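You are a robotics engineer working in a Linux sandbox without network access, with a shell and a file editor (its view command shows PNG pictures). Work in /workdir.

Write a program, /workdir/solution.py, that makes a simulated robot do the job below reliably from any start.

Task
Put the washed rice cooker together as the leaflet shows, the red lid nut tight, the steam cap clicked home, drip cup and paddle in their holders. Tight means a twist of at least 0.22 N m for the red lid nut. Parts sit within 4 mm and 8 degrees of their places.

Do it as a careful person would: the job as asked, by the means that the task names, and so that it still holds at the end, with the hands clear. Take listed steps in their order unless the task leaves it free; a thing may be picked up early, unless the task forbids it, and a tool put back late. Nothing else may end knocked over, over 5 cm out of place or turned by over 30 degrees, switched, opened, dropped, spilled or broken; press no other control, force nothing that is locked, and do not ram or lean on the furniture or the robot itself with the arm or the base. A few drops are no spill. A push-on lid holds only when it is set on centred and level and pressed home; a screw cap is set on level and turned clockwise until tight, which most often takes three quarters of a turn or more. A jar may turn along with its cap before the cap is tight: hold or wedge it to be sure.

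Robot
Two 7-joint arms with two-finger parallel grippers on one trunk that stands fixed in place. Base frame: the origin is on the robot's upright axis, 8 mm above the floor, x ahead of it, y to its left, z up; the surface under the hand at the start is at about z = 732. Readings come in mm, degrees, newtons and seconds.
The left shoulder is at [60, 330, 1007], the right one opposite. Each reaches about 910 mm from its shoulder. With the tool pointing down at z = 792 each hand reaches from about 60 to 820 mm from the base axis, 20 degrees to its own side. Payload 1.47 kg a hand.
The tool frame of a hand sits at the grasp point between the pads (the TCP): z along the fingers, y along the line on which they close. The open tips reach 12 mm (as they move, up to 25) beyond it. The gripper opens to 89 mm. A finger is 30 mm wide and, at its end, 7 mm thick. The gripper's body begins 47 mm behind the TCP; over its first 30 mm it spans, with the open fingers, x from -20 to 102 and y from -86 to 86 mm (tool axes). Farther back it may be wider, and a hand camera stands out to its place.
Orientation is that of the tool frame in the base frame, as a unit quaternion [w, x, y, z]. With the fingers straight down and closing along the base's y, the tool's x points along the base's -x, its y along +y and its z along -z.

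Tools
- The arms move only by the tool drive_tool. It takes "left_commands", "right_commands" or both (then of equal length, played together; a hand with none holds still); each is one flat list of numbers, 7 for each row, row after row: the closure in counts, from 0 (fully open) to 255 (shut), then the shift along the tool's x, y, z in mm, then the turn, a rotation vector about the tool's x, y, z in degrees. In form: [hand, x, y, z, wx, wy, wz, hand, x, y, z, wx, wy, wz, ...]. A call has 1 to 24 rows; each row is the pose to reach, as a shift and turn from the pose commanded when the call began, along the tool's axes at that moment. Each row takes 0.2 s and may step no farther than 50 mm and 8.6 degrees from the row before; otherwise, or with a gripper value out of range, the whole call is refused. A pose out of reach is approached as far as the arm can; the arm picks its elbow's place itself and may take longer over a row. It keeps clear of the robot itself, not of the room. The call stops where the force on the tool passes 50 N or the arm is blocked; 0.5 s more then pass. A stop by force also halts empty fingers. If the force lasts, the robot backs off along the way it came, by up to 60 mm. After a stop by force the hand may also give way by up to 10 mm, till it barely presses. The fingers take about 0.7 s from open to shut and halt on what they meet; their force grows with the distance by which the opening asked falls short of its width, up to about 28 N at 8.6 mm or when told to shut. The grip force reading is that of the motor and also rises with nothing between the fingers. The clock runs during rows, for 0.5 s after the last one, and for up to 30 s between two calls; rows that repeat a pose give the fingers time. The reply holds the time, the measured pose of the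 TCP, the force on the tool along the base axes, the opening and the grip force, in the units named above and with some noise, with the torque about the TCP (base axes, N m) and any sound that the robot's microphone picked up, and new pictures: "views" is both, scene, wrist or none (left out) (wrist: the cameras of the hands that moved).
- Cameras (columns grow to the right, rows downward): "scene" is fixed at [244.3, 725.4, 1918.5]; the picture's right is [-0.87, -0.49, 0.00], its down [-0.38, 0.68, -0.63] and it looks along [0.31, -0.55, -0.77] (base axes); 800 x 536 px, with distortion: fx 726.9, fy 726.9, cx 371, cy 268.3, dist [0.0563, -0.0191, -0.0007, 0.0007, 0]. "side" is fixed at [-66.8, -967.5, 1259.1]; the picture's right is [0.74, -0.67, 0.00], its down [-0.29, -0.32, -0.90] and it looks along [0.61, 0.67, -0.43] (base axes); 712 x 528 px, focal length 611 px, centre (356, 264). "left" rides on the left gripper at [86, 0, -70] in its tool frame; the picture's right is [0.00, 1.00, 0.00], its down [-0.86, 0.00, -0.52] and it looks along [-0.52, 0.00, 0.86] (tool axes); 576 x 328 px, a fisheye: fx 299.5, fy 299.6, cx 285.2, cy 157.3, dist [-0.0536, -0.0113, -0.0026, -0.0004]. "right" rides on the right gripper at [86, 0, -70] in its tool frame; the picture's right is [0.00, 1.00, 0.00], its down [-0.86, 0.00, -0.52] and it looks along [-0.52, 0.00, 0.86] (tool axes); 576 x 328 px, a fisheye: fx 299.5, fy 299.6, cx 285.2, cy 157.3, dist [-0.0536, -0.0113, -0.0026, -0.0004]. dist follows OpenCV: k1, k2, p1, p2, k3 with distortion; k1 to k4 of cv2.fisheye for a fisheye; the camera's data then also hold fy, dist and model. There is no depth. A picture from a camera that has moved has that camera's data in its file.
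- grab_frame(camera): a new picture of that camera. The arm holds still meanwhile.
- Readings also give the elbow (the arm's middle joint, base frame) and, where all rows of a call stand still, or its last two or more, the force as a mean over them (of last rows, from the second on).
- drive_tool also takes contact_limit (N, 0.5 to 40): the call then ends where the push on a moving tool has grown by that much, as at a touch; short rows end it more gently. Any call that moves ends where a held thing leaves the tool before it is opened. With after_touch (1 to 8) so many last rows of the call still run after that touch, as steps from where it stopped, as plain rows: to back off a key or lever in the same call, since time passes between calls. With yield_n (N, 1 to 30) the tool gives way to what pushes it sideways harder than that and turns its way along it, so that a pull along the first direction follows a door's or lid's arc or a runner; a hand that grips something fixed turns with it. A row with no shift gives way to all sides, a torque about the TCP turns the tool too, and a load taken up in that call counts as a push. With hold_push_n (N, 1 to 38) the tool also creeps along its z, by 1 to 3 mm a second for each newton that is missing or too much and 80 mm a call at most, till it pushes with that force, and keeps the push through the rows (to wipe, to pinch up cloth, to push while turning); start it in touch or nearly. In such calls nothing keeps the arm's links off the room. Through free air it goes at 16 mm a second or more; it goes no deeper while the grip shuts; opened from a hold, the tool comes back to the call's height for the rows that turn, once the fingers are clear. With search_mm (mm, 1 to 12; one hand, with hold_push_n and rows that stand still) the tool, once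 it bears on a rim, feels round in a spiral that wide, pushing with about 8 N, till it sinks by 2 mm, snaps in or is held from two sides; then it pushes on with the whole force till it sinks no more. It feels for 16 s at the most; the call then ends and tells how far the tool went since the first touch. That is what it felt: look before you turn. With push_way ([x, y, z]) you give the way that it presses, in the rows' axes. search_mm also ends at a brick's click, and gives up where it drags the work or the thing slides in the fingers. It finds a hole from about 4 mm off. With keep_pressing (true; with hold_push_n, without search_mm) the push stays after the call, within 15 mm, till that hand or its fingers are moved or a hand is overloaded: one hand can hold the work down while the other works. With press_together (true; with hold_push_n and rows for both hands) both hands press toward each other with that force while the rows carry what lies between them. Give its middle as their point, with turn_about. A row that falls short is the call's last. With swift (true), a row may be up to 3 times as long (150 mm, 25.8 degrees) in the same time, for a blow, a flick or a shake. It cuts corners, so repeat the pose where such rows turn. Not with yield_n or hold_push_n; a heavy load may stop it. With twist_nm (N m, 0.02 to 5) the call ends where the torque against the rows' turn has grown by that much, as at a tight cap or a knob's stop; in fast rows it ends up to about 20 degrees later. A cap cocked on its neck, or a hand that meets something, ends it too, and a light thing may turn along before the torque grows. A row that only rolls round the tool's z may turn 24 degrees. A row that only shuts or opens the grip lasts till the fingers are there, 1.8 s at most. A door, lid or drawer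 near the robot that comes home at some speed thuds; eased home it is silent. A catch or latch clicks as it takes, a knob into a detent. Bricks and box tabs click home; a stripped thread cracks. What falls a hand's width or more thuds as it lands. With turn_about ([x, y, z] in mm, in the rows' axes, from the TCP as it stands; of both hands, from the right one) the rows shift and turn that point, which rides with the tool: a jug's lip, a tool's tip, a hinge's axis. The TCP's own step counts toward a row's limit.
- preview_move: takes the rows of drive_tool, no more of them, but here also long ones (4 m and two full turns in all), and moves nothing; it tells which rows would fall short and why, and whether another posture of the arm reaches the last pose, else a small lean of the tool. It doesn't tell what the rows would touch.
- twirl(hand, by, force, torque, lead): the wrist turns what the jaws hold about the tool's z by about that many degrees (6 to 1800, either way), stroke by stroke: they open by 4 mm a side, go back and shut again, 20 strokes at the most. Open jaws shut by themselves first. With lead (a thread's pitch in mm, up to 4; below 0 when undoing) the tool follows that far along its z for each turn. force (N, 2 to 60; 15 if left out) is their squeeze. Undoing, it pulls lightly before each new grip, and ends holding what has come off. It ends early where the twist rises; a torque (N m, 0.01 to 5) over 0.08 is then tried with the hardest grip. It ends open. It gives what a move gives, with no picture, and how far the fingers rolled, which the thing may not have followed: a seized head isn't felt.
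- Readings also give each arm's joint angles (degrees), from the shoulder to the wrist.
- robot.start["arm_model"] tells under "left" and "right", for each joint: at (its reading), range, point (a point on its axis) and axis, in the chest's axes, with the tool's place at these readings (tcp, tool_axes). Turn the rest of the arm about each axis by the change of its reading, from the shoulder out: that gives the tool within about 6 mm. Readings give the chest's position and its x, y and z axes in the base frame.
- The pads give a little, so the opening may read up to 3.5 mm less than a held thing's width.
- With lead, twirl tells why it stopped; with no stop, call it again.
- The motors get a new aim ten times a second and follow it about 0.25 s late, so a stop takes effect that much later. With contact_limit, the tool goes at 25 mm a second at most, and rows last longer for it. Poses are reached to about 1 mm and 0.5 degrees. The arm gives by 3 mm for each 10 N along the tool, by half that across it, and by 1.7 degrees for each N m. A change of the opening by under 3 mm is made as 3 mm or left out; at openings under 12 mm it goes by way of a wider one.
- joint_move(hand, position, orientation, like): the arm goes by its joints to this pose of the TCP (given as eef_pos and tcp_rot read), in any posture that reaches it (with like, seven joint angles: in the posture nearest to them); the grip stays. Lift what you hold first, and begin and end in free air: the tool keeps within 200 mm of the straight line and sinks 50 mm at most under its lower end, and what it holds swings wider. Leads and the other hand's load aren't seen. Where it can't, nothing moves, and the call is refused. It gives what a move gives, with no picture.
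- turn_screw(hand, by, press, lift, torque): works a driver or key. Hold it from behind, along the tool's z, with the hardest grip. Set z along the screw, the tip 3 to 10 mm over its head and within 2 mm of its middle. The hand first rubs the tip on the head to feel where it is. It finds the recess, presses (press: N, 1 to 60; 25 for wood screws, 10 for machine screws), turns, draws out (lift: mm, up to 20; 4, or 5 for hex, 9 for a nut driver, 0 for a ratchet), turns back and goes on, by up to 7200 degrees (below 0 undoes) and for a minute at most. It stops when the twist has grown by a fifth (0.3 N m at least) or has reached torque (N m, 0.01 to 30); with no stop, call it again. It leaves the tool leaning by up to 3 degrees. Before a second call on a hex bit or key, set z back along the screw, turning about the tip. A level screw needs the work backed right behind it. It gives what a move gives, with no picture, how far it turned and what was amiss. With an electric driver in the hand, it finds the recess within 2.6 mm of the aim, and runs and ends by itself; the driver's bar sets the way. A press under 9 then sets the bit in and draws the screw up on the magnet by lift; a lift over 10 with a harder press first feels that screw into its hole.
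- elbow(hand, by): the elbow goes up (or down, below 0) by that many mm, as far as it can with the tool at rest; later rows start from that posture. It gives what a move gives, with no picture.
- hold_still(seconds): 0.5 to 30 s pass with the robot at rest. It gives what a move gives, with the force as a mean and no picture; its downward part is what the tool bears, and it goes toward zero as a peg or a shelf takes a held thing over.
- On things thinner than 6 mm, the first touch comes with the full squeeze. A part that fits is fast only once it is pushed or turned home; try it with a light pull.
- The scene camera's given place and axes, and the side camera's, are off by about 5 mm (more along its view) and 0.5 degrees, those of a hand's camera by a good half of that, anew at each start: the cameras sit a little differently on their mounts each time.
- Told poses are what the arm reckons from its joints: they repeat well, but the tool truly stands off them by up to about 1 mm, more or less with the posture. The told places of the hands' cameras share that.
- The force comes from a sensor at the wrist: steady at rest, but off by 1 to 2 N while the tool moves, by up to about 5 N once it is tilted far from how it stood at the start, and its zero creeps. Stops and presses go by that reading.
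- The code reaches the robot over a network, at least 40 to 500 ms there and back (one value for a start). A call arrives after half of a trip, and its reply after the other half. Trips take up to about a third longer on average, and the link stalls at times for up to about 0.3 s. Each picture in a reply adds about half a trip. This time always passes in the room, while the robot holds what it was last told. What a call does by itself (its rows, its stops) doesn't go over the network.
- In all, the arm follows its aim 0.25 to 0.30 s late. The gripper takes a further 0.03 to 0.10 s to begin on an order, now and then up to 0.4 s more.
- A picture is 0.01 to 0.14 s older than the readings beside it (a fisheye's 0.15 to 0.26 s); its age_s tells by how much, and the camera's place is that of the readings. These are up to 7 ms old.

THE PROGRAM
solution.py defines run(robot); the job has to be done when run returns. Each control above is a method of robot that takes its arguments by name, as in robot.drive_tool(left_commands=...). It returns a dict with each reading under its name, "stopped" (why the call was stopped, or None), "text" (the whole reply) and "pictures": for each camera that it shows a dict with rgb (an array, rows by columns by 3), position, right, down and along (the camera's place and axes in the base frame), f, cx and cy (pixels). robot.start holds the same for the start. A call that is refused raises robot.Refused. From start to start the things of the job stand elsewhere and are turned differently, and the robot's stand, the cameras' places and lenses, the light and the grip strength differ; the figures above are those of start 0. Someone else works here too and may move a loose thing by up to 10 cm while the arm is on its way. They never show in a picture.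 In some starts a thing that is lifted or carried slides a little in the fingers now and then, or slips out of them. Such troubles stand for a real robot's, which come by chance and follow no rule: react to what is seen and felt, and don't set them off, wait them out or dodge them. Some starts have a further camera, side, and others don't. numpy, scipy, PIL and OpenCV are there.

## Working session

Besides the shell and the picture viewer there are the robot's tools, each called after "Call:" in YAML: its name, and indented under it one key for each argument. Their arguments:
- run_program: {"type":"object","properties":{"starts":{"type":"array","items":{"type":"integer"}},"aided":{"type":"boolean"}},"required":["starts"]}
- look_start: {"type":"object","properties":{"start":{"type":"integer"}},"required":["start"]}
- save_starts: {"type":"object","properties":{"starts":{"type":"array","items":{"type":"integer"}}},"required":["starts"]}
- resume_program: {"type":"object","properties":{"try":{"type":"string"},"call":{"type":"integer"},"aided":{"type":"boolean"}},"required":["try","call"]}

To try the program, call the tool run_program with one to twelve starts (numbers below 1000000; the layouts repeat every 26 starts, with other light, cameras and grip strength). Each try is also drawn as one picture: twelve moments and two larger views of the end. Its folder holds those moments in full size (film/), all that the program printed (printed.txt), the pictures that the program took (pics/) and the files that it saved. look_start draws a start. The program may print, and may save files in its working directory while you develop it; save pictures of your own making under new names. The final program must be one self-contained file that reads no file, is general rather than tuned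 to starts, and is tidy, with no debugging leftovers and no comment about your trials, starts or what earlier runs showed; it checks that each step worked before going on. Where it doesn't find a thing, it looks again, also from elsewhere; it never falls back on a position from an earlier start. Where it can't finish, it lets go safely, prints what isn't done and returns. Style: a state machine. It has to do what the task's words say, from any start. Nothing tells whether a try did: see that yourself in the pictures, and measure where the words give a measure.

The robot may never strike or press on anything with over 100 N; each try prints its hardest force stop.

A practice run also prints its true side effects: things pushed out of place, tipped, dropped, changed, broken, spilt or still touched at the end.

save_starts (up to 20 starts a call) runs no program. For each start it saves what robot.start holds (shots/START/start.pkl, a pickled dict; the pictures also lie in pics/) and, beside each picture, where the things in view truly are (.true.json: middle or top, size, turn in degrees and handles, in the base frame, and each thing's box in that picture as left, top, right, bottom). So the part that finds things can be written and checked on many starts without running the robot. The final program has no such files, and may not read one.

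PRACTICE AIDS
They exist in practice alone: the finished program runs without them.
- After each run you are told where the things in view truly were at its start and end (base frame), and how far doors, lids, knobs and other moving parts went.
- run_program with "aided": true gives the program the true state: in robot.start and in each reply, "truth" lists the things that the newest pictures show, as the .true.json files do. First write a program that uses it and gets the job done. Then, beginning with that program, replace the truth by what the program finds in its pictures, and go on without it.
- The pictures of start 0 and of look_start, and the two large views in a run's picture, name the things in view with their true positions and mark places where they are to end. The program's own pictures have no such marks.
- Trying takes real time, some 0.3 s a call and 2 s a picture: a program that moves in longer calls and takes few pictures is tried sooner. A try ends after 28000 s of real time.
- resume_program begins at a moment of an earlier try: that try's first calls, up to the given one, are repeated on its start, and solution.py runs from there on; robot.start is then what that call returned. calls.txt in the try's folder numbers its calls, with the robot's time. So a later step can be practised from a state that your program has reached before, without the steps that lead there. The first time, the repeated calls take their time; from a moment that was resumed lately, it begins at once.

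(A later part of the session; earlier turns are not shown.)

Call:
run_program:
  starts: [0]
  aided: true

```text
start 0: the program ran to its end; ended at 116 s after 87 calls; force stops 0; side effects: none; picture: runs/004_start0/film.png
truly, at the start (base frame, mm): rice cooker body middle [669.0, -189.0, 806.0], turned -95.0 degrees; inner pot middle [888.0, 73.0, 788.0], turned -84.0 degrees; steaming insert middle [662.0, 62.0, 763.0], turned -95.0 degrees; grey sealing gasket middle [573.0, -442.0, 739.0], turned -100.0 degrees; steel pressure plate middle [815.0, -469.0, 758.0], turned -97.0 degrees; cream lid shell middle [527.0, -662.0, 752.0], turned -103.0 degrees; pressure weight middle [565.0, 103.0, 745.0], turned -94.0 degrees; red float pin middle [531.0, 323.0, 752.0], turned -87.0 degrees; drip cup middle [722.0, -618.0, 756.0], turned -125.0 degrees; rice paddle middle [606.0, 301.0, 819.0], turned -87.0 degrees; red lid nut middle [713.0, 179.0, 744.0], turned -81.0 degrees; black steam cap middle [538.0, 278.0, 755.0], turned -87.0 degrees; draining block middle [572.0, 299.0, 753.0], turned -87.0 degrees
truly, at the end (base frame, mm): rice cooker body middle [669.0, -189.0, 806.0], turned -95.0 degrees; inner pot middle [888.0, 73.0, 788.0], turned -84.0 degrees; steaming insert middle [662.0, 62.0, 763.0], turned -95.0 degrees; grey sealing gasket middle [573.0, -442.0, 739.0], turned -100.0 degrees; steel pressure plate middle [815.0, -469.0, 758.0], turned -97.0 degrees; cream lid shell middle [527.0, -662.0, 752.0], turned -103.0 degrees; pressure weight middle [565.0, 103.0, 745.0], turned -94.0 degrees; red float pin middle [531.0, 323.0, 752.0], turned -87.0 degrees; drip cup middle [722.0, -618.0, 756.0], turned -125.0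 degrees; rice paddle middle [606.0, 301.0, 819.0], turned -87.0 degrees; red lid nut middle [713.0, 179.0, 744.0], turned -81.0 degrees; black steam cap middle [538.0, 278.0, 755.0], turned -87.0 degrees; draining block middle [572.0, 299.0, 753.0], turned -87.0 degrees
6.2, 80.8, 133.8, 121.8, -55.2, 119.9, -121.2]
right_elbow: [165.1, -596.0, 1090.1]
left joints allow a turn about the tool's z of: [60.0, -290.0]
chest position: [0.2, -0.2, 1006.9]
chest axes: [[1.0, 0.0, 0.0], [0.0, 1.0, 0.0], [0.0, 0.0, 1.0]]
{'stopped': None, 'text': 'left hand would fall short: row 1 (row 1: the arm is stretched; short by 228.0 mm and 0.0 degrees; no clear posture reaches the last pose from here)', 'left hand would fall short': 'row 1 (row 1: the arm is stretched; short by 228.0 mm and 0.0 degrees; no clear posture reaches the last pose from here)', 'truth': [{'name': 'rice cooker body', 'centre': [669.0, -189.0, 806.0], 'size': [281.0, 231.0, 149.0], 'yaw': -95.0, 'tilt': 0, 'foot_top_z': [732.0, 881.0]}, {'name': 'inner pot', 'centre': [888.0, 73.0, 788.0], 'size': [212.0, 176.0, 112.0], 'yaw': -84.0, 'tilt': 0, 'foot_top_z': [732.0, 844.0]}, {'name': 'steaming insert', 'centre': [662.0, 62.0, 763.0], 'size': [138.0, 136.0, 62.0], 'yaw': -95.0, 'tilt': 0, 'foot_top_z': [732.0, 794.0]}, {'name': 'grey sealing gasket', 'centre': [573.0, -442.0, 739.0], 'size': [176.0, 176.0, 14.0], 'yaw': -100.0, 'tilt': 0, 'foot_top_z': [732.0, 746.0]}, {'name': 'steel pressure plate', 'centre': [815.0, -469.0, 758.0], 'size': [174.0, 193.0, 53.0], 'yaw': -97.0, 'tilt': 0, 'foot_top_z': [732.0, 785.0]}, {'name': 'cream lid shell', 'centre': [527.0, -662.0, 752.0], 'size': [176.0, 176.0, 40.0], 'yaw': -103.0, 'tilt': 0, 'foot_top_z': [732.0, 772.0]}, {'name': 'pressure weight', 'centre': [565.0, 103.0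, 745.0], 'size': [26.0, 26.0, 26.0], 'yaw': -94.0, 'tilt': 0, 'foot_top_z': [732.0, 758.0]}, {'name': 'red float pin', 'centre': [531.0, 323.0, 752.0], 'size': [14.0, 14.0, 30.0], 'yaw': -87.0, 'tilt': 0, 'foot_top_z': [737.0, 767.0]}, {'name': 'drip cup', 'centre': [722.0, -618.0, 756.0], 'size': [22.0, 50.0, 48.0], 'yaw': -125.0, 'tilt': 0, 'foot_top_z': [732.0, 780.0]}, {'name': 'rice paddle', 'centre': [606.0, 301.0, 819.0], 'size': [56.0, 10.0, 165.0], 'yaw': -87.0, 'tilt': 1, 'foot_top_z': [737.0, 902.0]}, {'name': 'red lid nut', 'centre': [713.0, 179.0, 744.0], 'size': [41.0, 41.0, 24.0], 'yaw': -81.0, 'tilt': 0, 'foot_top_z': [732.0, 756.0]}, {'name': 'black steam cap', 'centre': [538.0, 278.0, 755.0], 'size': [38.0, 37.0, 26.0], 'yaw': -87.0, 'tilt': 0, 'foot_top_z': [742.0, 767.0]}, {'name': 'draining block', 'centre': [572.0, 299.0, 753.0], 'size': [100.0, 130.0, 42.0], 'yaw': -87.0, 'tilt': 0, 'foot_top_z': [732.0, 774.0]}], 'pictures': {}}
```

```bash
cd /workdir; cut -c1-260 runs/004_start0/printed.txt | head -75; ls runs/004_start0; cat > dev/mont.py <<'E'
import sys,pickle
from PIL import Image, ImageDraw
def load(f):
    if f.endswith('.pkl'):
        r=pickle.load(open(f,'rb')); return Image.fromarray(list(r['pictures'].values())[0]['rgb'])
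    return Image.open(f).convert('RGB')
def mont(fs,cols,scale,out='dev/a.png'):
    ims=[load(f) for f in fs]
    w=int(max(i.width for i in ims)*scale);h=int(max(i.height for i in ims)*scale)
    W=Image.new('RGB',(w*cols,h*((len(ims)+cols-1)//cols)))
    for k,i in enumerate(ims):
        i=i.resize((int(i.width*scale),int(i.height*scale)),Image.BICUBIC)
        ImageDraw.Draw(i).text((4,4),fs[k].split('/')[-1],fill=(255,255,0))
        W.paste(i,((k%cols)*w,(k//cols)*h))
    W.save(out)
if __name__=='__main__':
    mont(sys.argv[4:],int(sys.argv[2]),float(sys.argv[3]),sys.argv[1])
E
d=runs/004_start0; python3 dev/mont.py dev/a.png 2 1.6 $d/leaf[1-4].pkl
```

```text
leaf0 t=4.0 right [ 882.2 -424.8 1020.4] F [-0.1 -0.5  1. ] T [ 0.02  0.11 -0.02] w 88.8 gf 0.1 q [ -12.9   57.7   17.5   37.2  -17.5   50.5 -175.2] None
   want [ 882.4 -424.2 1017.6] rot err [ 0.01  0.07 -0.04]
time: 4.0
left_eef_pos: [436.9, 151.1, 1039.6]
left_tcp_rot: [0.0, 0.001, 1.0, 0.0]
left_contact_force: [0.0, 0.3, 0.1]
left_wrist_torque: [-0.05, 0.0, 0.0]
left_width: 88.8
left_grasp_force: 0.0
left_joint angles: [94.8, -26.1, -57.6, 116.8, -22.2, 78.7, -135.5]
left_elbow: [113.0, 428.9, 1283.0]
right_eef_pos: [882.2, -424.8, 1020.4]
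right_tcp_rot: [0.309, 0.05, 0.949, -0.016]
right_contact_force: [-0.1, -0.5, 1.0]
right_wrist_torque: [0.02, 0.11, -0.02]
right_width: 88.8
right_grasp_force: 0.1
right_joint angles: [-12.9, 57.7, 17.5, 37.2, -17.5, 50.5, -175.2]
right_elbow: [331.0, -376.1, 1120.9]
right joints allow a turn about the tool's z of: [360.0, 0.0]
chest position: [0.1, -0.1, 1006.9]
chest axes: [[1.0, -0.0001, 0.0001], [0.0001, 1.0, -0.0001], [-0.0001, 0.0001, 1.0]]
dict_keys(['stopped', 'text', 'time', 'left_eef_pos', 'left_tcp_rot', 'left_contact_force', 'left_wrist_torque', 'left_width', 'left_grasp_force', 'left_joint angles', 'left_elbow', 'right_eef_pos', 'right_tcp_rot', 'right_contact_force', 'right_wrist_torque',
leaf1 t=5.3 right [ 890.1 -414.2 1017. ] F [ 0.2 -0.4  0.1] T [ 0.04  0.09 -0.01] w 88.8 gf 0.1 q [  -9.5   65.4   17.6   23.2  -18.3   56.3 -176. ] None
   want [ 966.7 -337.6 1011.6] rot err [ 0.16 -1.97  0.04]
leaf2 t=6.6 right [ 890.5 -416.4 1016.6] F [ 0.3 -0.1  0.1] T [-0.01  0.11 -0.05] w 88.8 gf 0.0 q [  -9.5   65.7   17.4   22.9  -18.    56.1 -176.2] None
   want [ 945.8 -526.5 1011.6] rot err [ 0.17 -1.72  0.03]
leaf3 t=8.8 right [ 891.6 -421.7 1012.1] F [ 0.2 -0.5 -0.3] T [ 0.03  0.06 -0.03] w 88.8 gf 0.1 q [ -10.2   66.6   19.3   22.1  -19.7   56.  -176.5] None
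   want [ 943.8 -526.1  884.8] rot err [ 0.07 -1.6   0.07]
leaf4 t=11.8 right [ 895.  -416.9 1003.3] F [-0.2 -0.2  0. ] T [ 0.01  0.04 -0.04] w 88.8 gf 0.0 q [  -9.7   66.8   18.    23.3  -18.8   54.4 -175.9] None
   want [ 964.7 -337.2  884.8] rot err [ 0.03 -1.46 -0.05]
plate0 t=15.8 right [ 831.4 -459.4  871.5] F [-0.2 -0.2  0. ] T [ 0.01  0.   -0.01] w 88.8 gf 0.1 q [ -15.8   75.4   36.    20.7  -35.5   72.1 -176.5] None
   want [ 818.7 -469.5  840. ] rot err [ 0.13  5.54 -0.18]
plate1 t=20.6 right [ 784.6 -465.2  844.4] F [-0.1 -0.4  0. ] T [ 0.03  0.04 -0.02] w 88.8 gf 0.0 q [ -49.7   60.    55.3   82.4  -69.    38.1 -147.5] None
   want [ 784.5 -465.3  845.3] rot err [-0.06 -0.03 -0.11]
cup0 t=25.9 right [ 735.8 -622.9  839.1] F [-0.2  0.2  0.6] T [-0.03 -0.01 -0.02] w 88.8 gf 0.1 q [ -48.7   70.1   60.3   52.6  -58.7   71.1 -163.8] None
   want [ 735.2 -622.8  838.9] rot err [-0.1  -0.07  0.12]
cup1 t=31.8 right [ 691.1 -628.7  841.1] F [-0.1  0.   0.3] T [-0.01  0.05 -0.04] w 88.8 gf 0.1 q [-64.2  50.9  49.   90.6 -55.7  35.8 -93.9] None
   want [ 690.  -629.1  841.4] rot err [-0.18 -0.08  0.14]
lid0 t=38.7 right [ 570.7 -671.1  852.7] F [ 0.1  0.2 -0.1] T [-0.01 -0.01  0.03] w 88.8 gf 0.1 q [ -64.4   72.3   78.3   59.2  -67.3  104.2 -174. ] None
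   want [ 570.4 -672.   851. ] rot err [0.04 0.19 0.03]
lid1 t=44.4 right [ 498.7 -655.5  856.4] F [-0.5 -0.5  0.6] T [0.06 0.01 0.  ] w 88.8 gf 0.1 q [-114.5   98.   100.2  123.7 -100.1   79.6 -158.8] None
   want [ 498.2 -655.4  856.5] rot err [-0.07  0.   -0.04]
gasket0 t=49.7 right [ 616.8 -450.5  838.8] F [0. 0. 0.] T [ 0.02 -0.03  0.02] w 88.8 gf 0.0 q [ -55.9   80.2   91.5   76.   -72.7  106.6 -148.1] None
   want [ 616.9 -449.7  839. ] rot err [ 0.16 -0.01  0.19]
gasket1 t=55.4 right [ 543.5 -436.2  844.6] F [-0.2 -0.4 -0.1] T [ 0.03  0.   -0.02] w 88.8 gf 0.1 q [ -97.    88.2   96.4  136.2 -103.2   77.2 -128.7] None
   want [ 543.9 -436.9  844.5] rot err [-0.06 -0.3  -0.09]
body0 t=61.6 right [ 685.8 -226.5  994.3] F [0.  0.2 0. ] T [ 0.   -0.01  0.02] w 88.8 gf 0.1 q [  -7.5   66.6   86.3   28.2  -70.6  117.  -150.1] None
   want [ 709.1 -192.5  998.8] rot err [-0.1   5.59 -0.65]
body1 t=63.7 right [ 622.7 -185.6  996.8] F [ 0.  -0.6  0.1] T [0.06 0.04 0.  ] w 88.8 gf 0.1 q [ -50.5   60.5  101.3  103.7  -76.6   83.7 -117.5] None
   want [ 622.6 -184.9  996.8] rot err [-0.26 -0.04  0.16]
bodyR t=67.1 right [ 643.2 -242.4  981.9] F [-0.2 -0.6  0.1] T [ 0.09 -0.02  0.  ] w 88.8 gf 0.0 q [ -44.3   80.   112.1   90.4  -85.1  105.5 -175.3] None
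   want [ 661.6 -291.7  934.1] rot err [ -5.46   9.41 -41.68]
bodyL t=74.1 left [575.1  72.3 997.8] F [0.1 0.  0.2] T [-0.03  0.01 -0.01] w 88.8 gf 0.1 q [ 164.6  -80.8  -62.1   76.8  -87.6  122.4 -175.2] None
   want [678.4 -83.3 934.1] rot err [-1.62  1.46 35.71]
pot0 t=77.2 left [727.1  74.9 981. ] F [0.1 0.1 0.7] T [-0.02  0.02 -0.01] w 88.8 gf 0.0 q [ 175.2  -70.1  -88.9   45.2  -80.7   95.9 -171.4] None
   want [861.5  77.7 934.2] rot err [ -2.92  -9.97 -22.8 ]
pot1 t=82.0 left [815.1  98.7 931.9] F [-1.   0.   1.5] T [ 0.02 -0.01  0.01] w 88.8 gf 0.0 q [159.8 -75.7 -95.8  65.7 -93.5  61.  -55.3] None
   want [814.8  99.4 930.7] rot err [ 0.2  -0.14  0.06]
ins0 t=87.9 left [746.2  75.5 959. ] F [-0.4 -0.4  0.6] T [ 0.07 -0.06  0.02] w 88.8 gf 0.0 q [ 175.3  -73.3  -89.8   39.4  -74.1   90.5 -117.2] None
   want [697.2  55.8 852.5] rot err [-15.81  14.95  34.99]
ins1 t=93.4 left [625.9  67.1 861.6] F [-0.5  0.3  1.1] T [-0.03  0.   -0.01] w 88.8 gf 0.1 q [ 144.   -68.9  -94.7  107.   -93.5   67.7 -115. ] None
   want [625.8  68.4 861.4] rot err [-0.12 -0.29  0.16]
wt0 t=98.5 left [577.3 102.  820.9] F [-0.1  0.1  0.9] T [-0.03  0.01  0.  ] w 88.8 gf 0.1 q [ 139.9  -69.2  -95.7  112.5  -86.9   72.1 -106.7] None
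   want [577.7 103.  820.7] rot err [-0.34 -0.18  0.04]
nut0 t=104.6 left [725.5 179.4 821.2] F [0.1 0.3 1. ] T [-0.05  0.04 -0.02] w 88.8 gf 0.0 q [ 147.4  -75.9  -99.5   82.5  -86.4   72.9 -129.6] None
   want [725.7 179.  820.7] rot err [0.13 0.06 0.1 ]
blk0 t=110.1 left [546.2 300.1 836.9] F [0.  0.3 1.2] T [-0.05  0.05 -0.01] w 88.8 gf 0.1 q [ 101.1  -71.8  -87.4  134.   -93.1   69.2 -117.9] None
   want [546.  300.3 836.6] rot err [ 0.26  0.06 -0.14]
blk1 t=115.2 left [510.3 295.9 926.1] F [0.  0.4 1.4] T [-0.06  0.1  -0.03] w 88.8 gf 0.0 q [  89.1  -71.4  -70.7  144.7  -90.7   71.1 -115.3] None
   want [510.4 296.4 926.6] rot err [ 0.05 -0.09  0.07]
time: 115.2
left_eef_pos: [510.3, 295.9, 926.1]
left_tcp_rot: [0.258, -0.026, 0.966, 0.007]
left_contact_force: [0.0, 0.4, 1.4]
blk0.pkl
blk1.pkl
body0.pkl
body1.pkl
bodyL.pkl
bodyR.pkl
calls.txt
cup0.pkl
cup1.pkl
film
film.png
gasket0.pkl
gasket1.pkl
ins0.pkl
ins1.pkl
leaf0.pkl
leaf1.pkl
leaf2.pkl
leaf3.pkl
leaf4.pkl
lid0.pkl
lid1.pkl
nut0.pkl
pics
plate0.pkl
plate1.pkl
pot0.pkl
pot1.pkl
printed.txt
solution.py
wt0.pkl
```

View /workdir/dev/a.png

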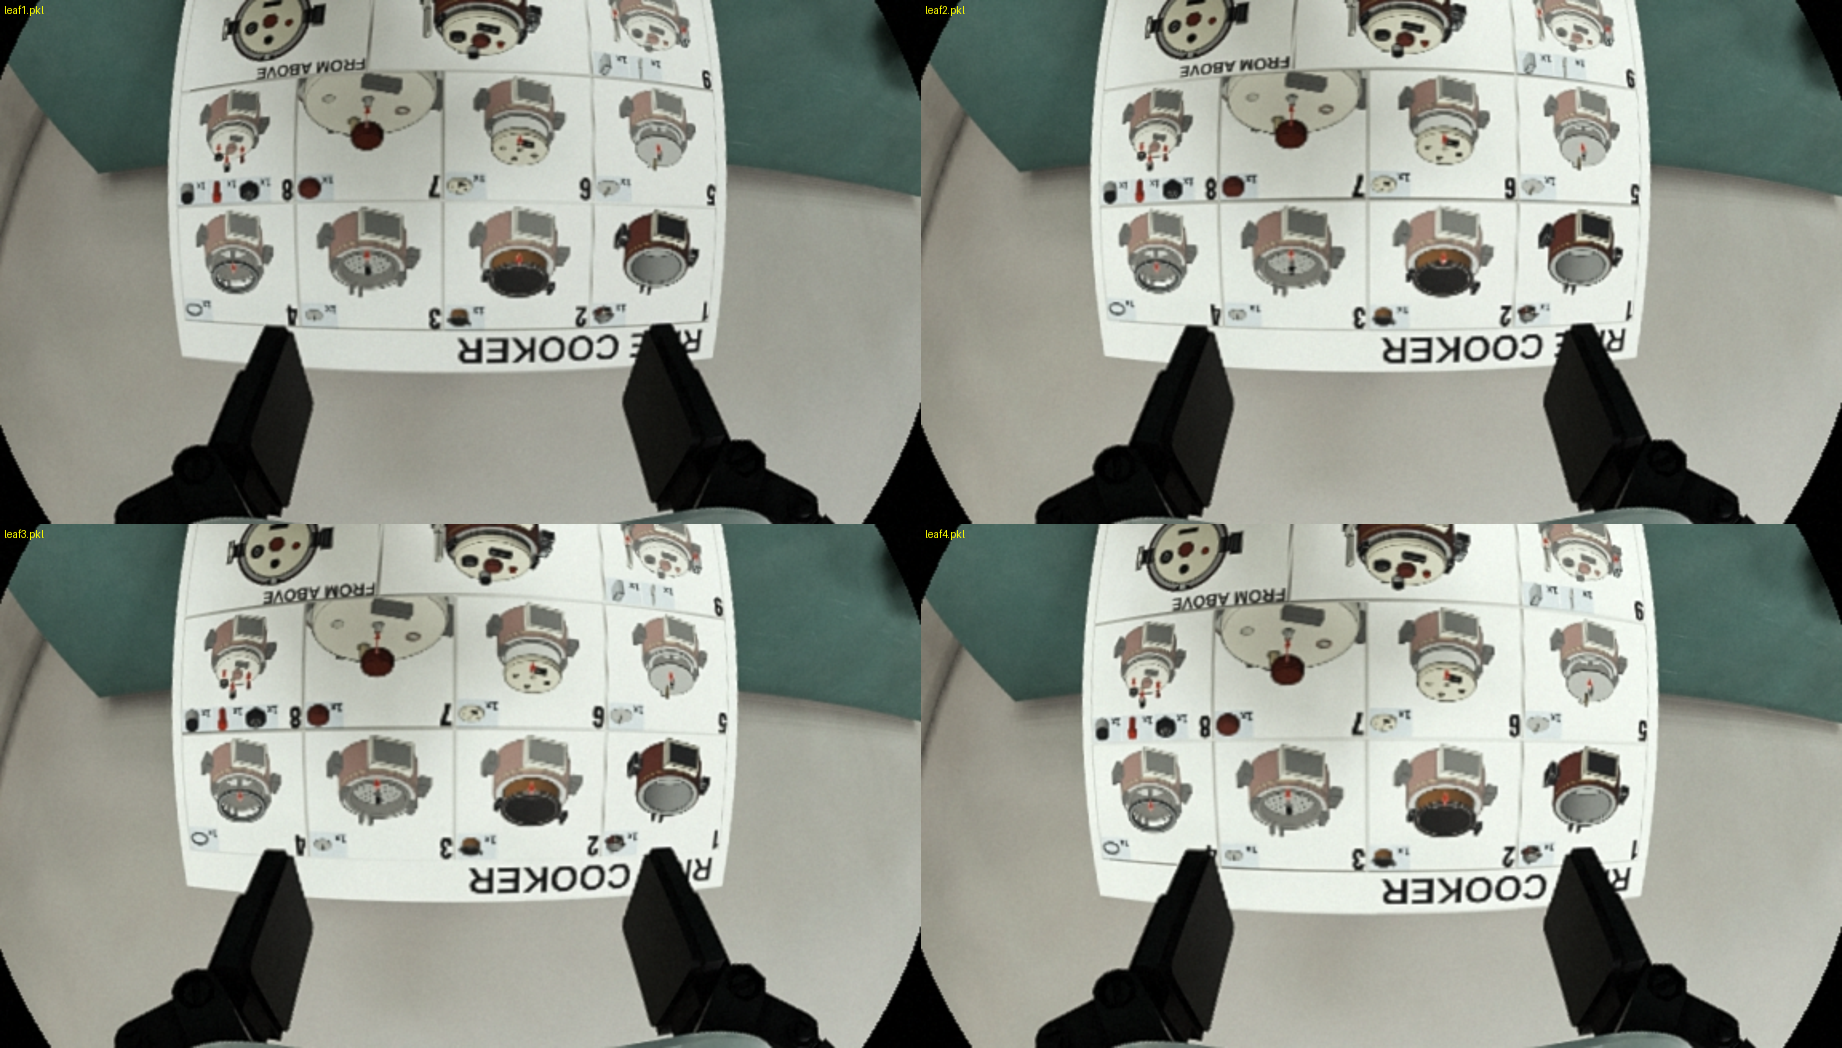

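```bash
cd /workdir && d=runs/004_start0; python3 dev/mont.py dev/a.png 2 1.6 $d/{plate0,plate1,cup0,cup1,lid0,lid1}.pkl;  python3 dev/mont.py dev/b.png 2 1.6 $d/{gasket1,body0,body1,bodyR,pot1,ins1}.pkl; python3 dev/mont.py dev/c.png 2 1.6 $d/{wt0,nut0,blk0,blk1}.pkl
```

```text
(no output)
```

View /workdir/dev/a.png

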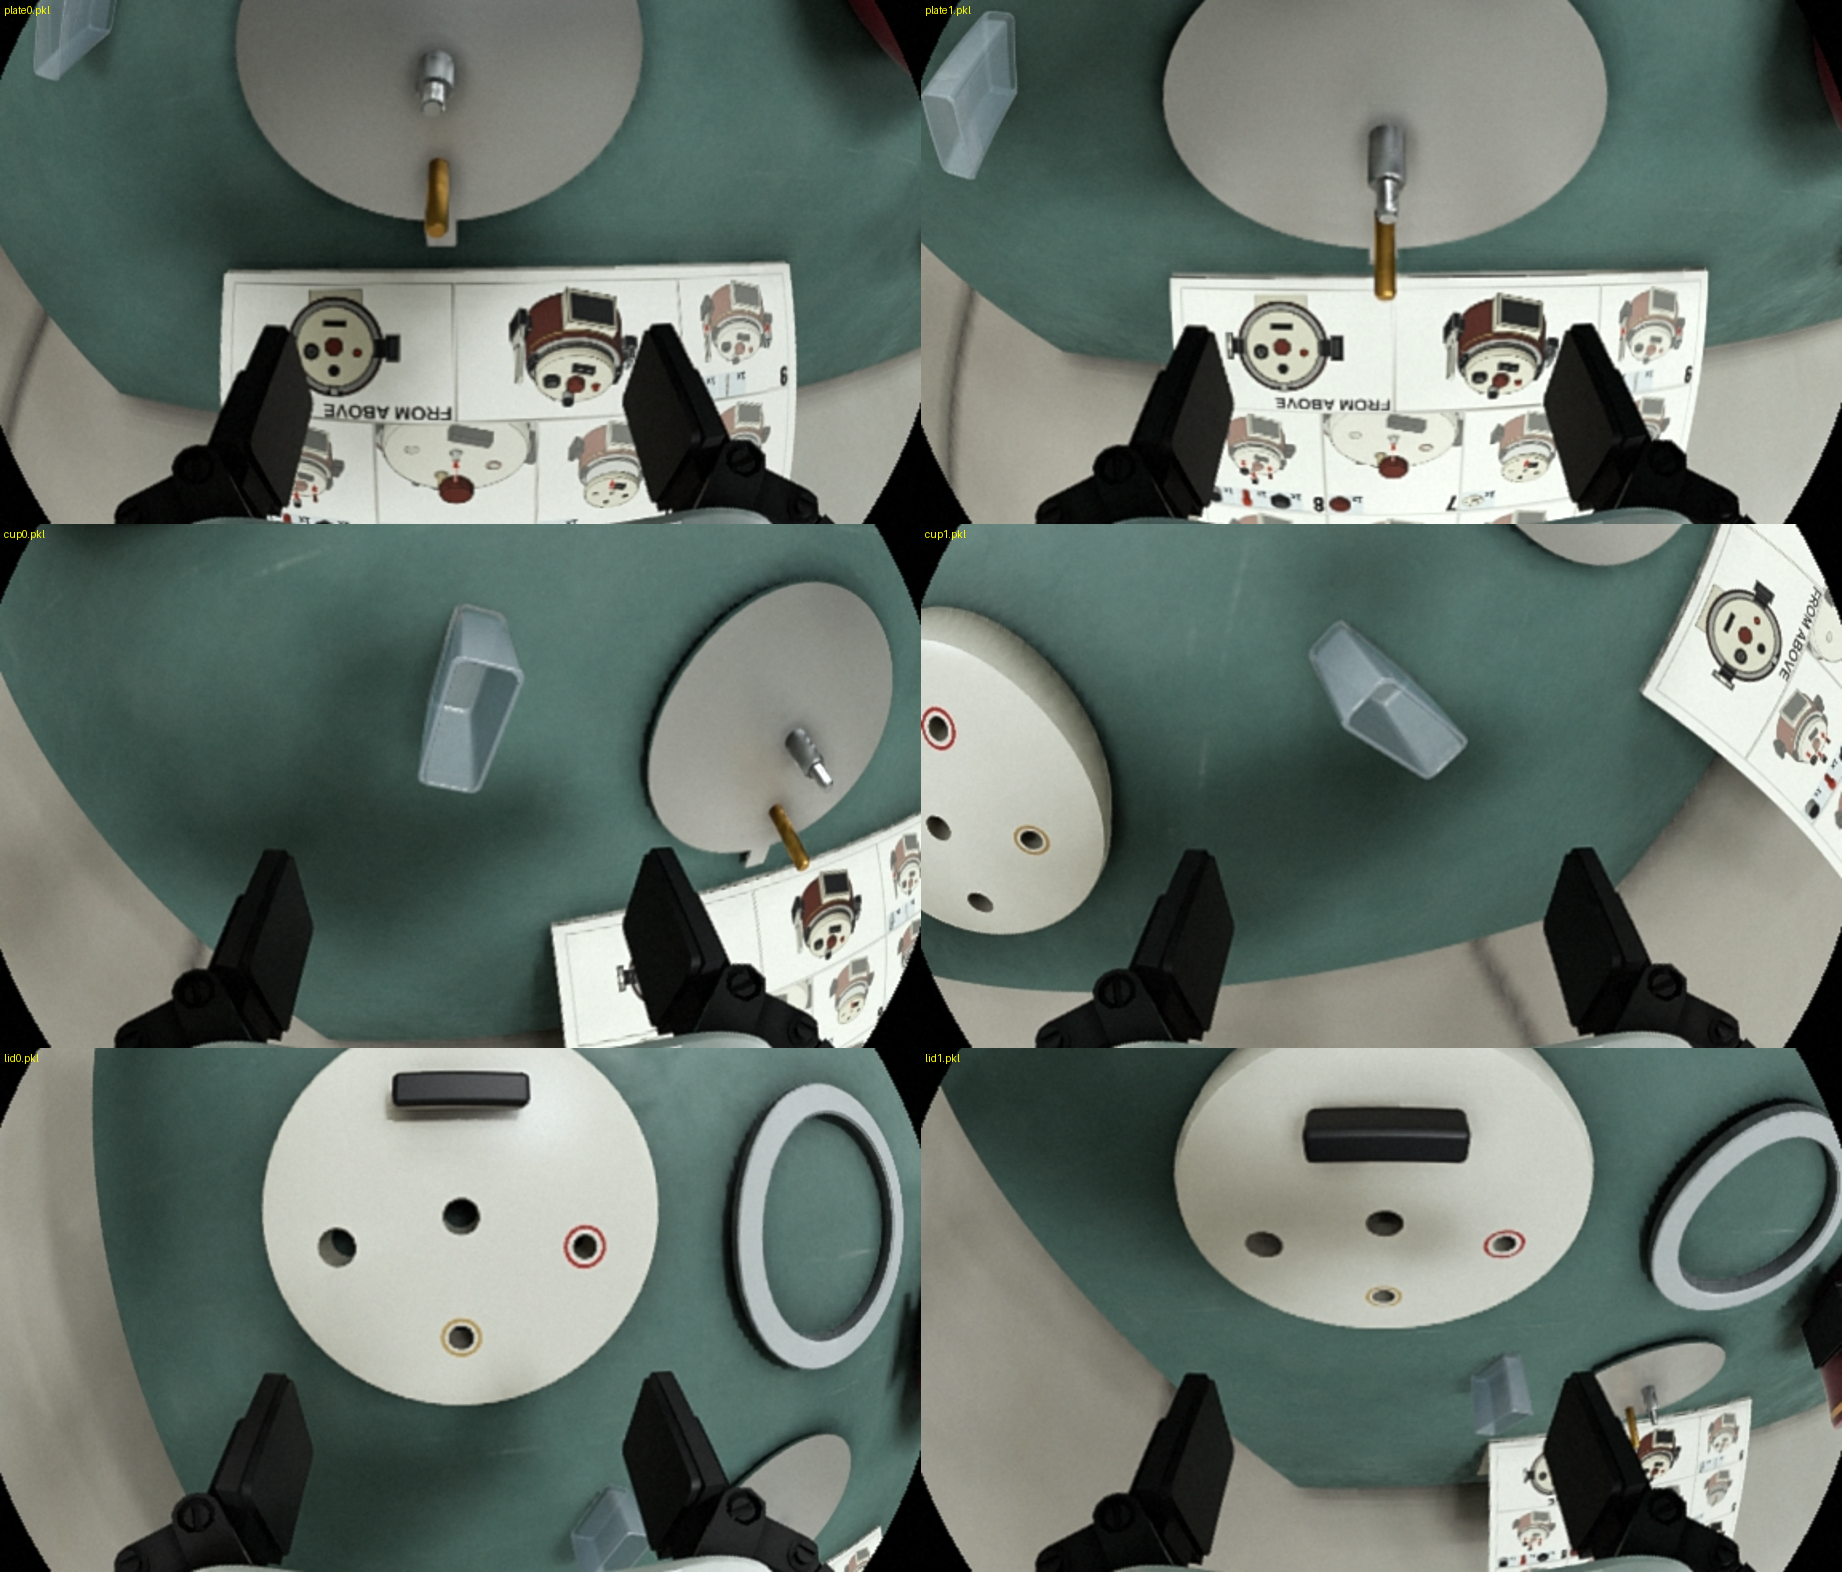

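View /workdir/dev/b.png

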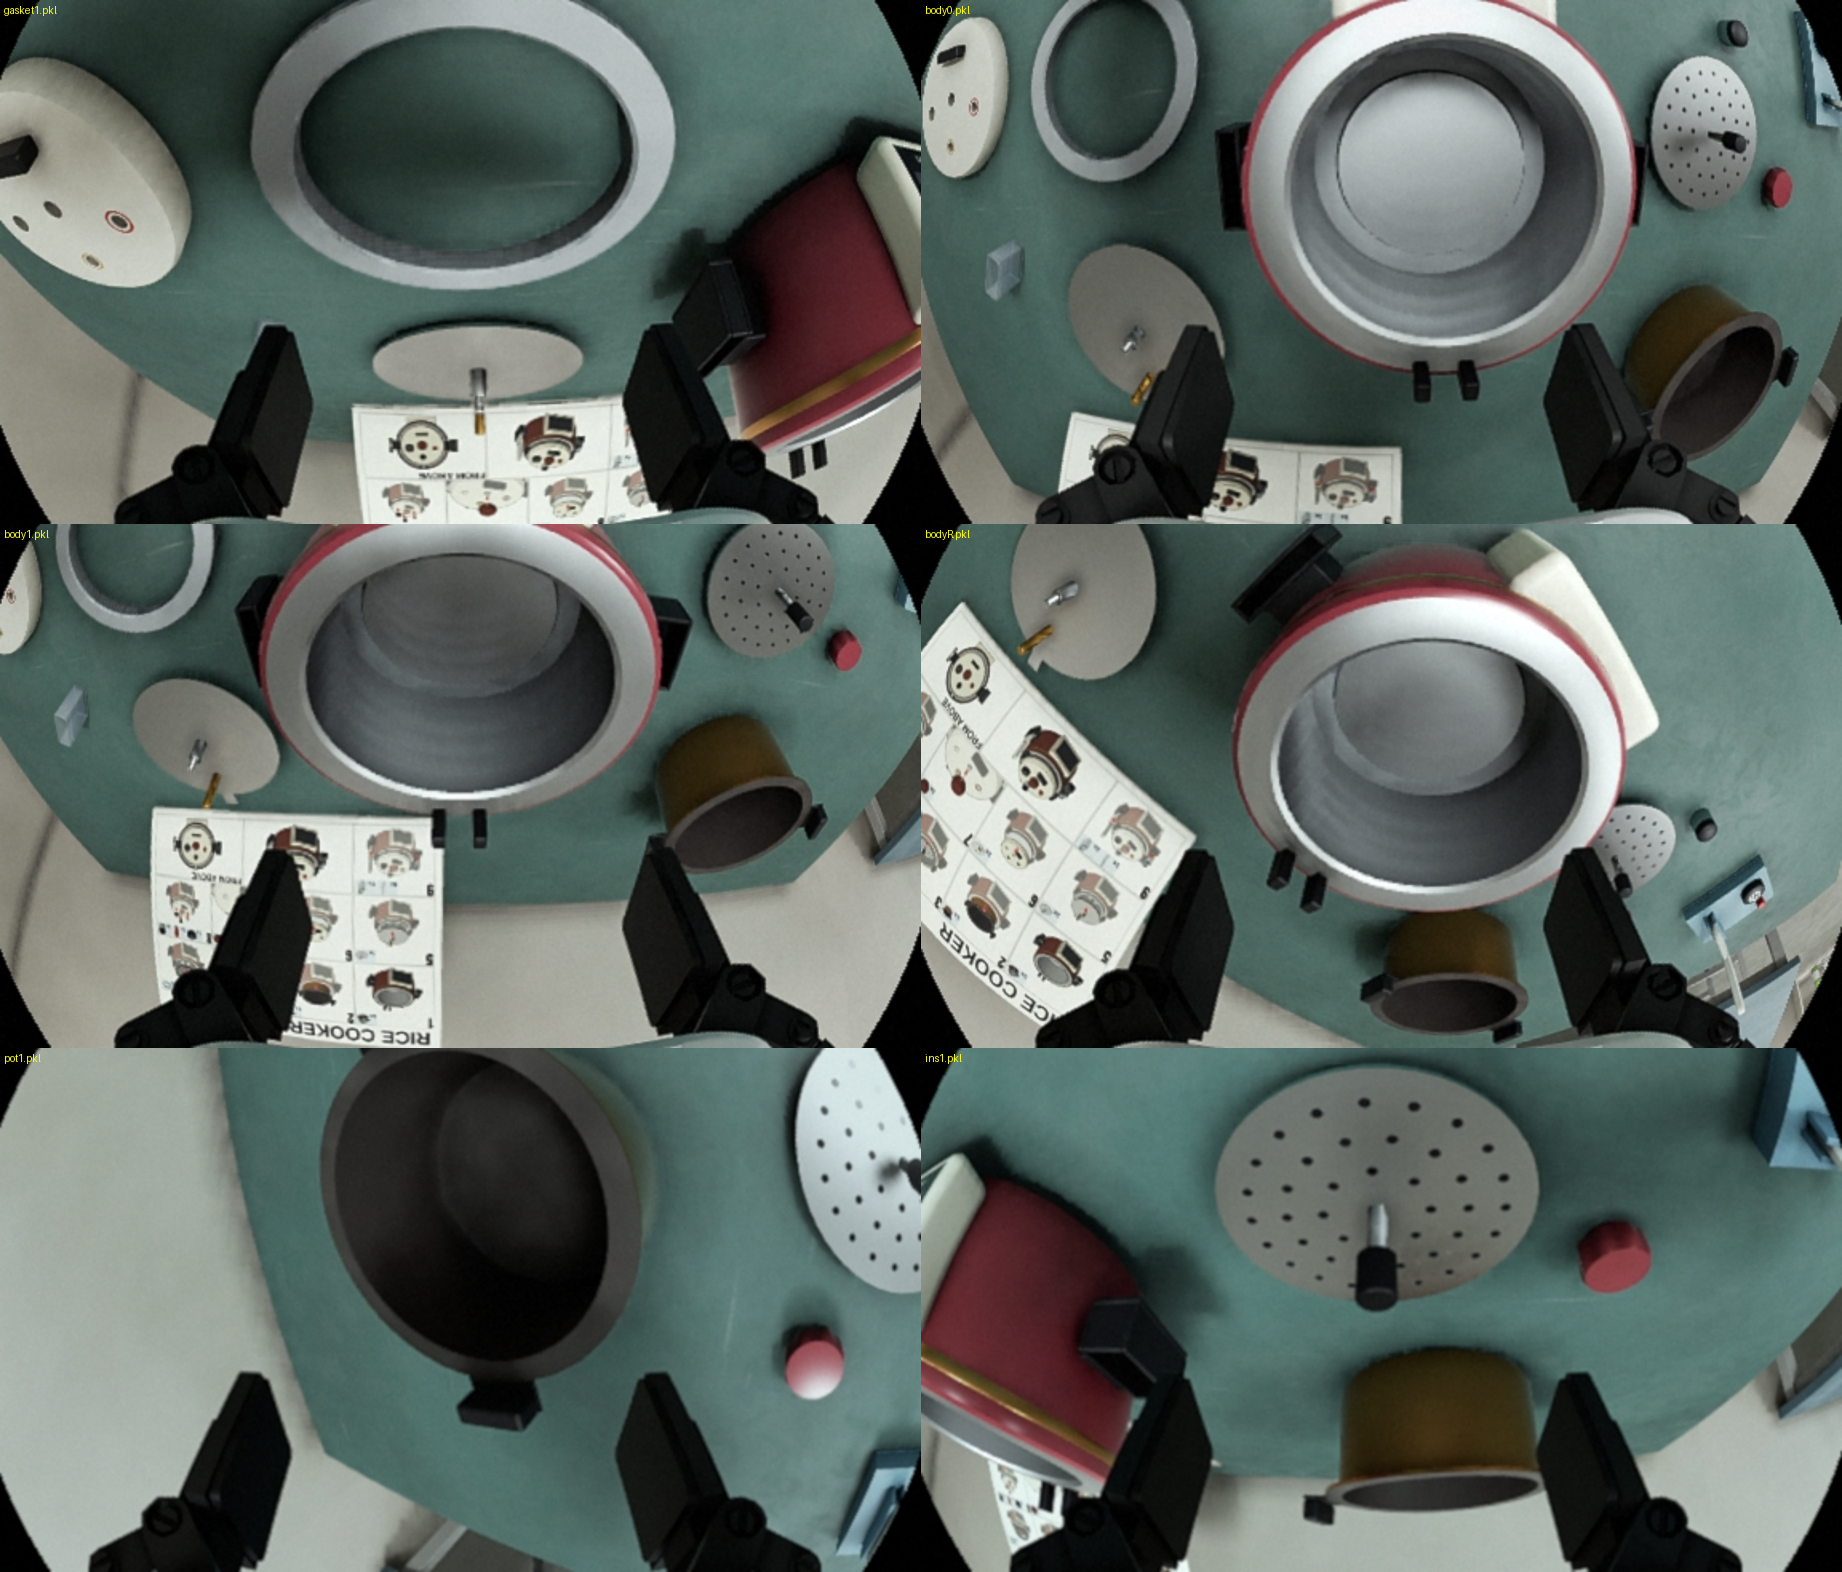

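View /workdir/dev/c.png

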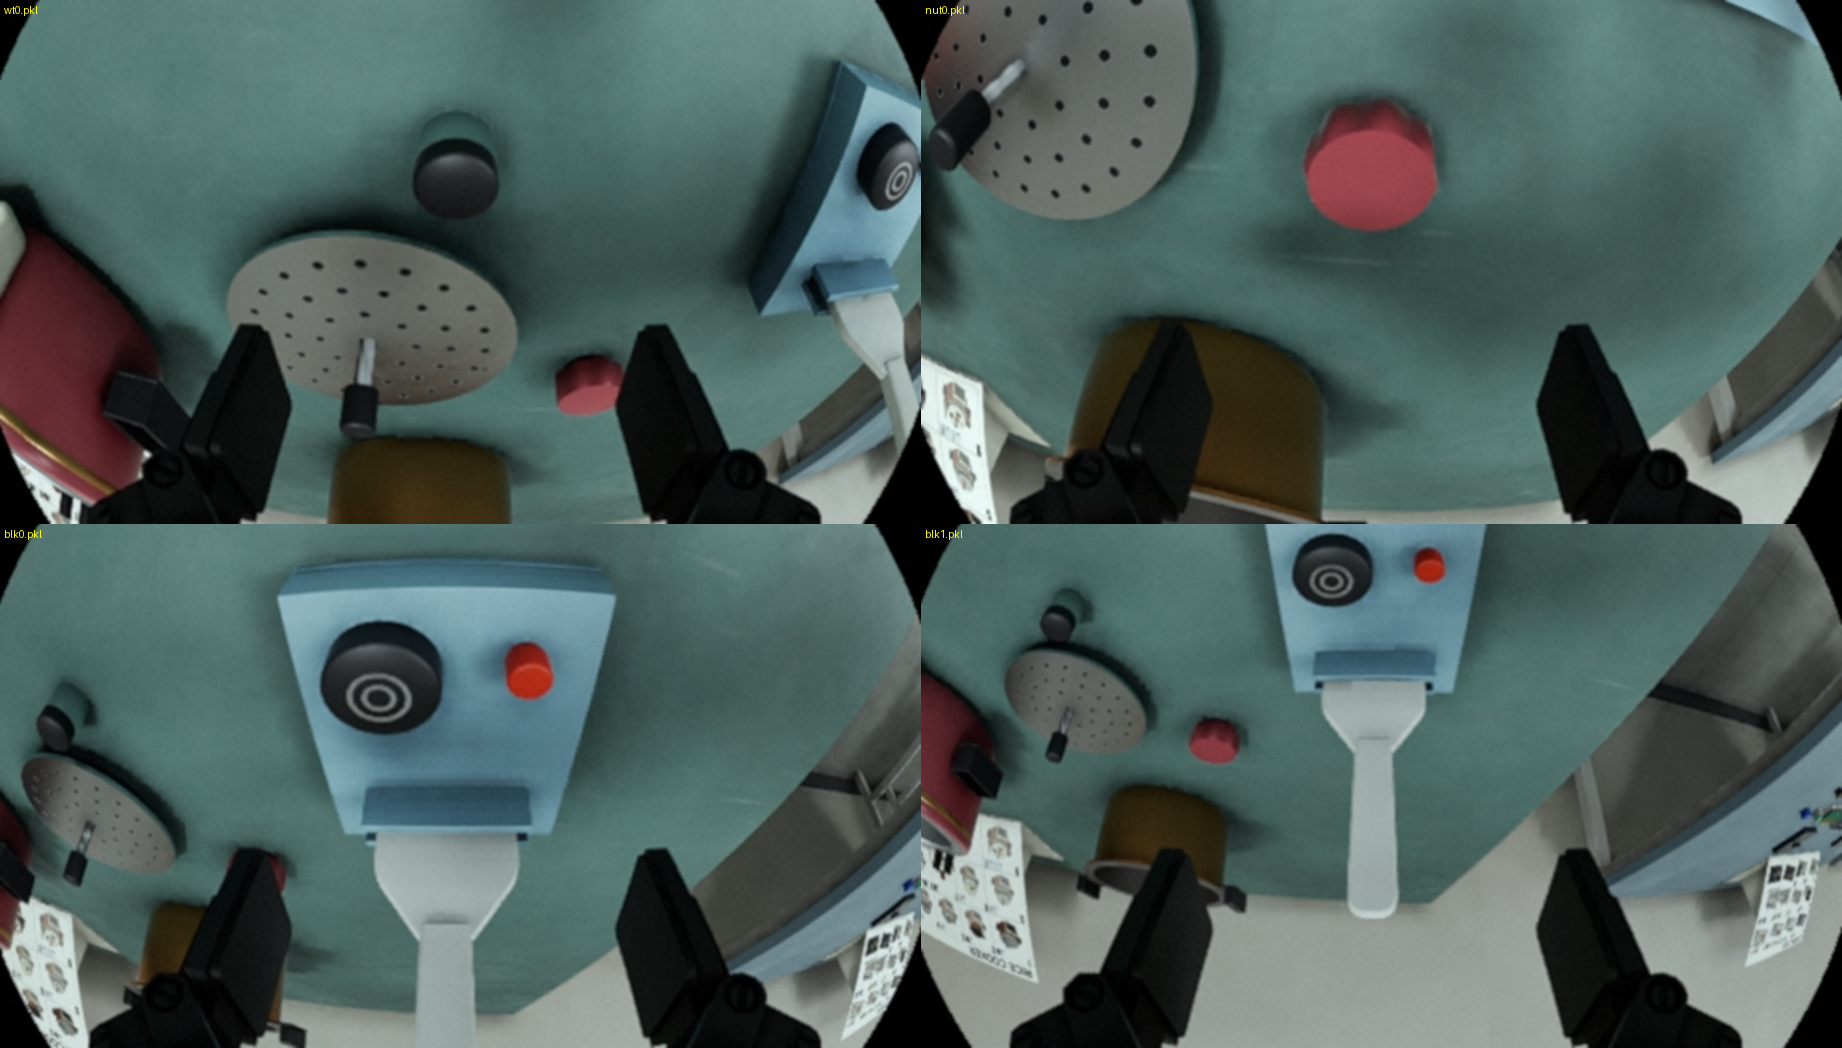

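View /workdir/runs/004_start0/film.png

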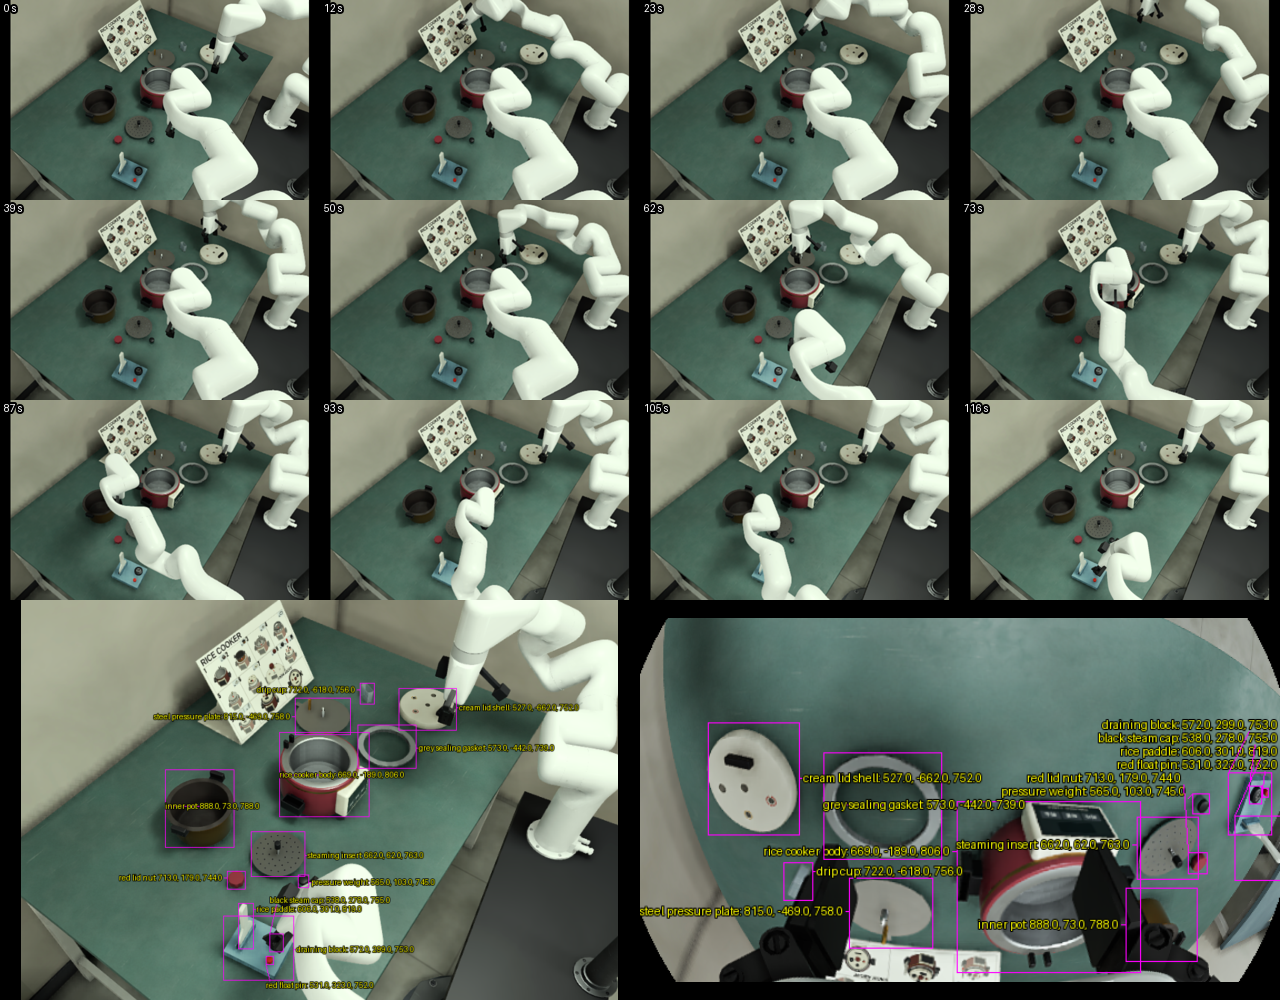

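Call:
save_starts:
  starts: [26,53,1003,52007,700011,999999]

```text
shots/26: start.pkl, pics/000_scene.true.json, pics/000_right.true.json, pics/000_left.true.json, pics/000_side.true.json
shots/53: start.pkl, pics/000_scene.true.json, pics/000_right.true.json, pics/000_left.true.json, pics/000_side.true.json
shots/1003: start.pkl, pics/000_scene.true.json, pics/000_right.true.json, pics/000_left.true.json, pics/000_side.true.json
shots/52007: start.pkl, pics/000_scene.true.json, pics/000_right.true.json, pics/000_left.true.json, pics/000_side.true.json
shots/700011: start.pkl, pics/000_scene.true.json, pics/000_right.true.json, pics/000_left.true.json, pics/000_side.true.json
shots/999999: start.pkl, pics/000_scene.true.json, pics/000_right.true.json, pics/000_left.true.json, pics/000_side.true.json
```

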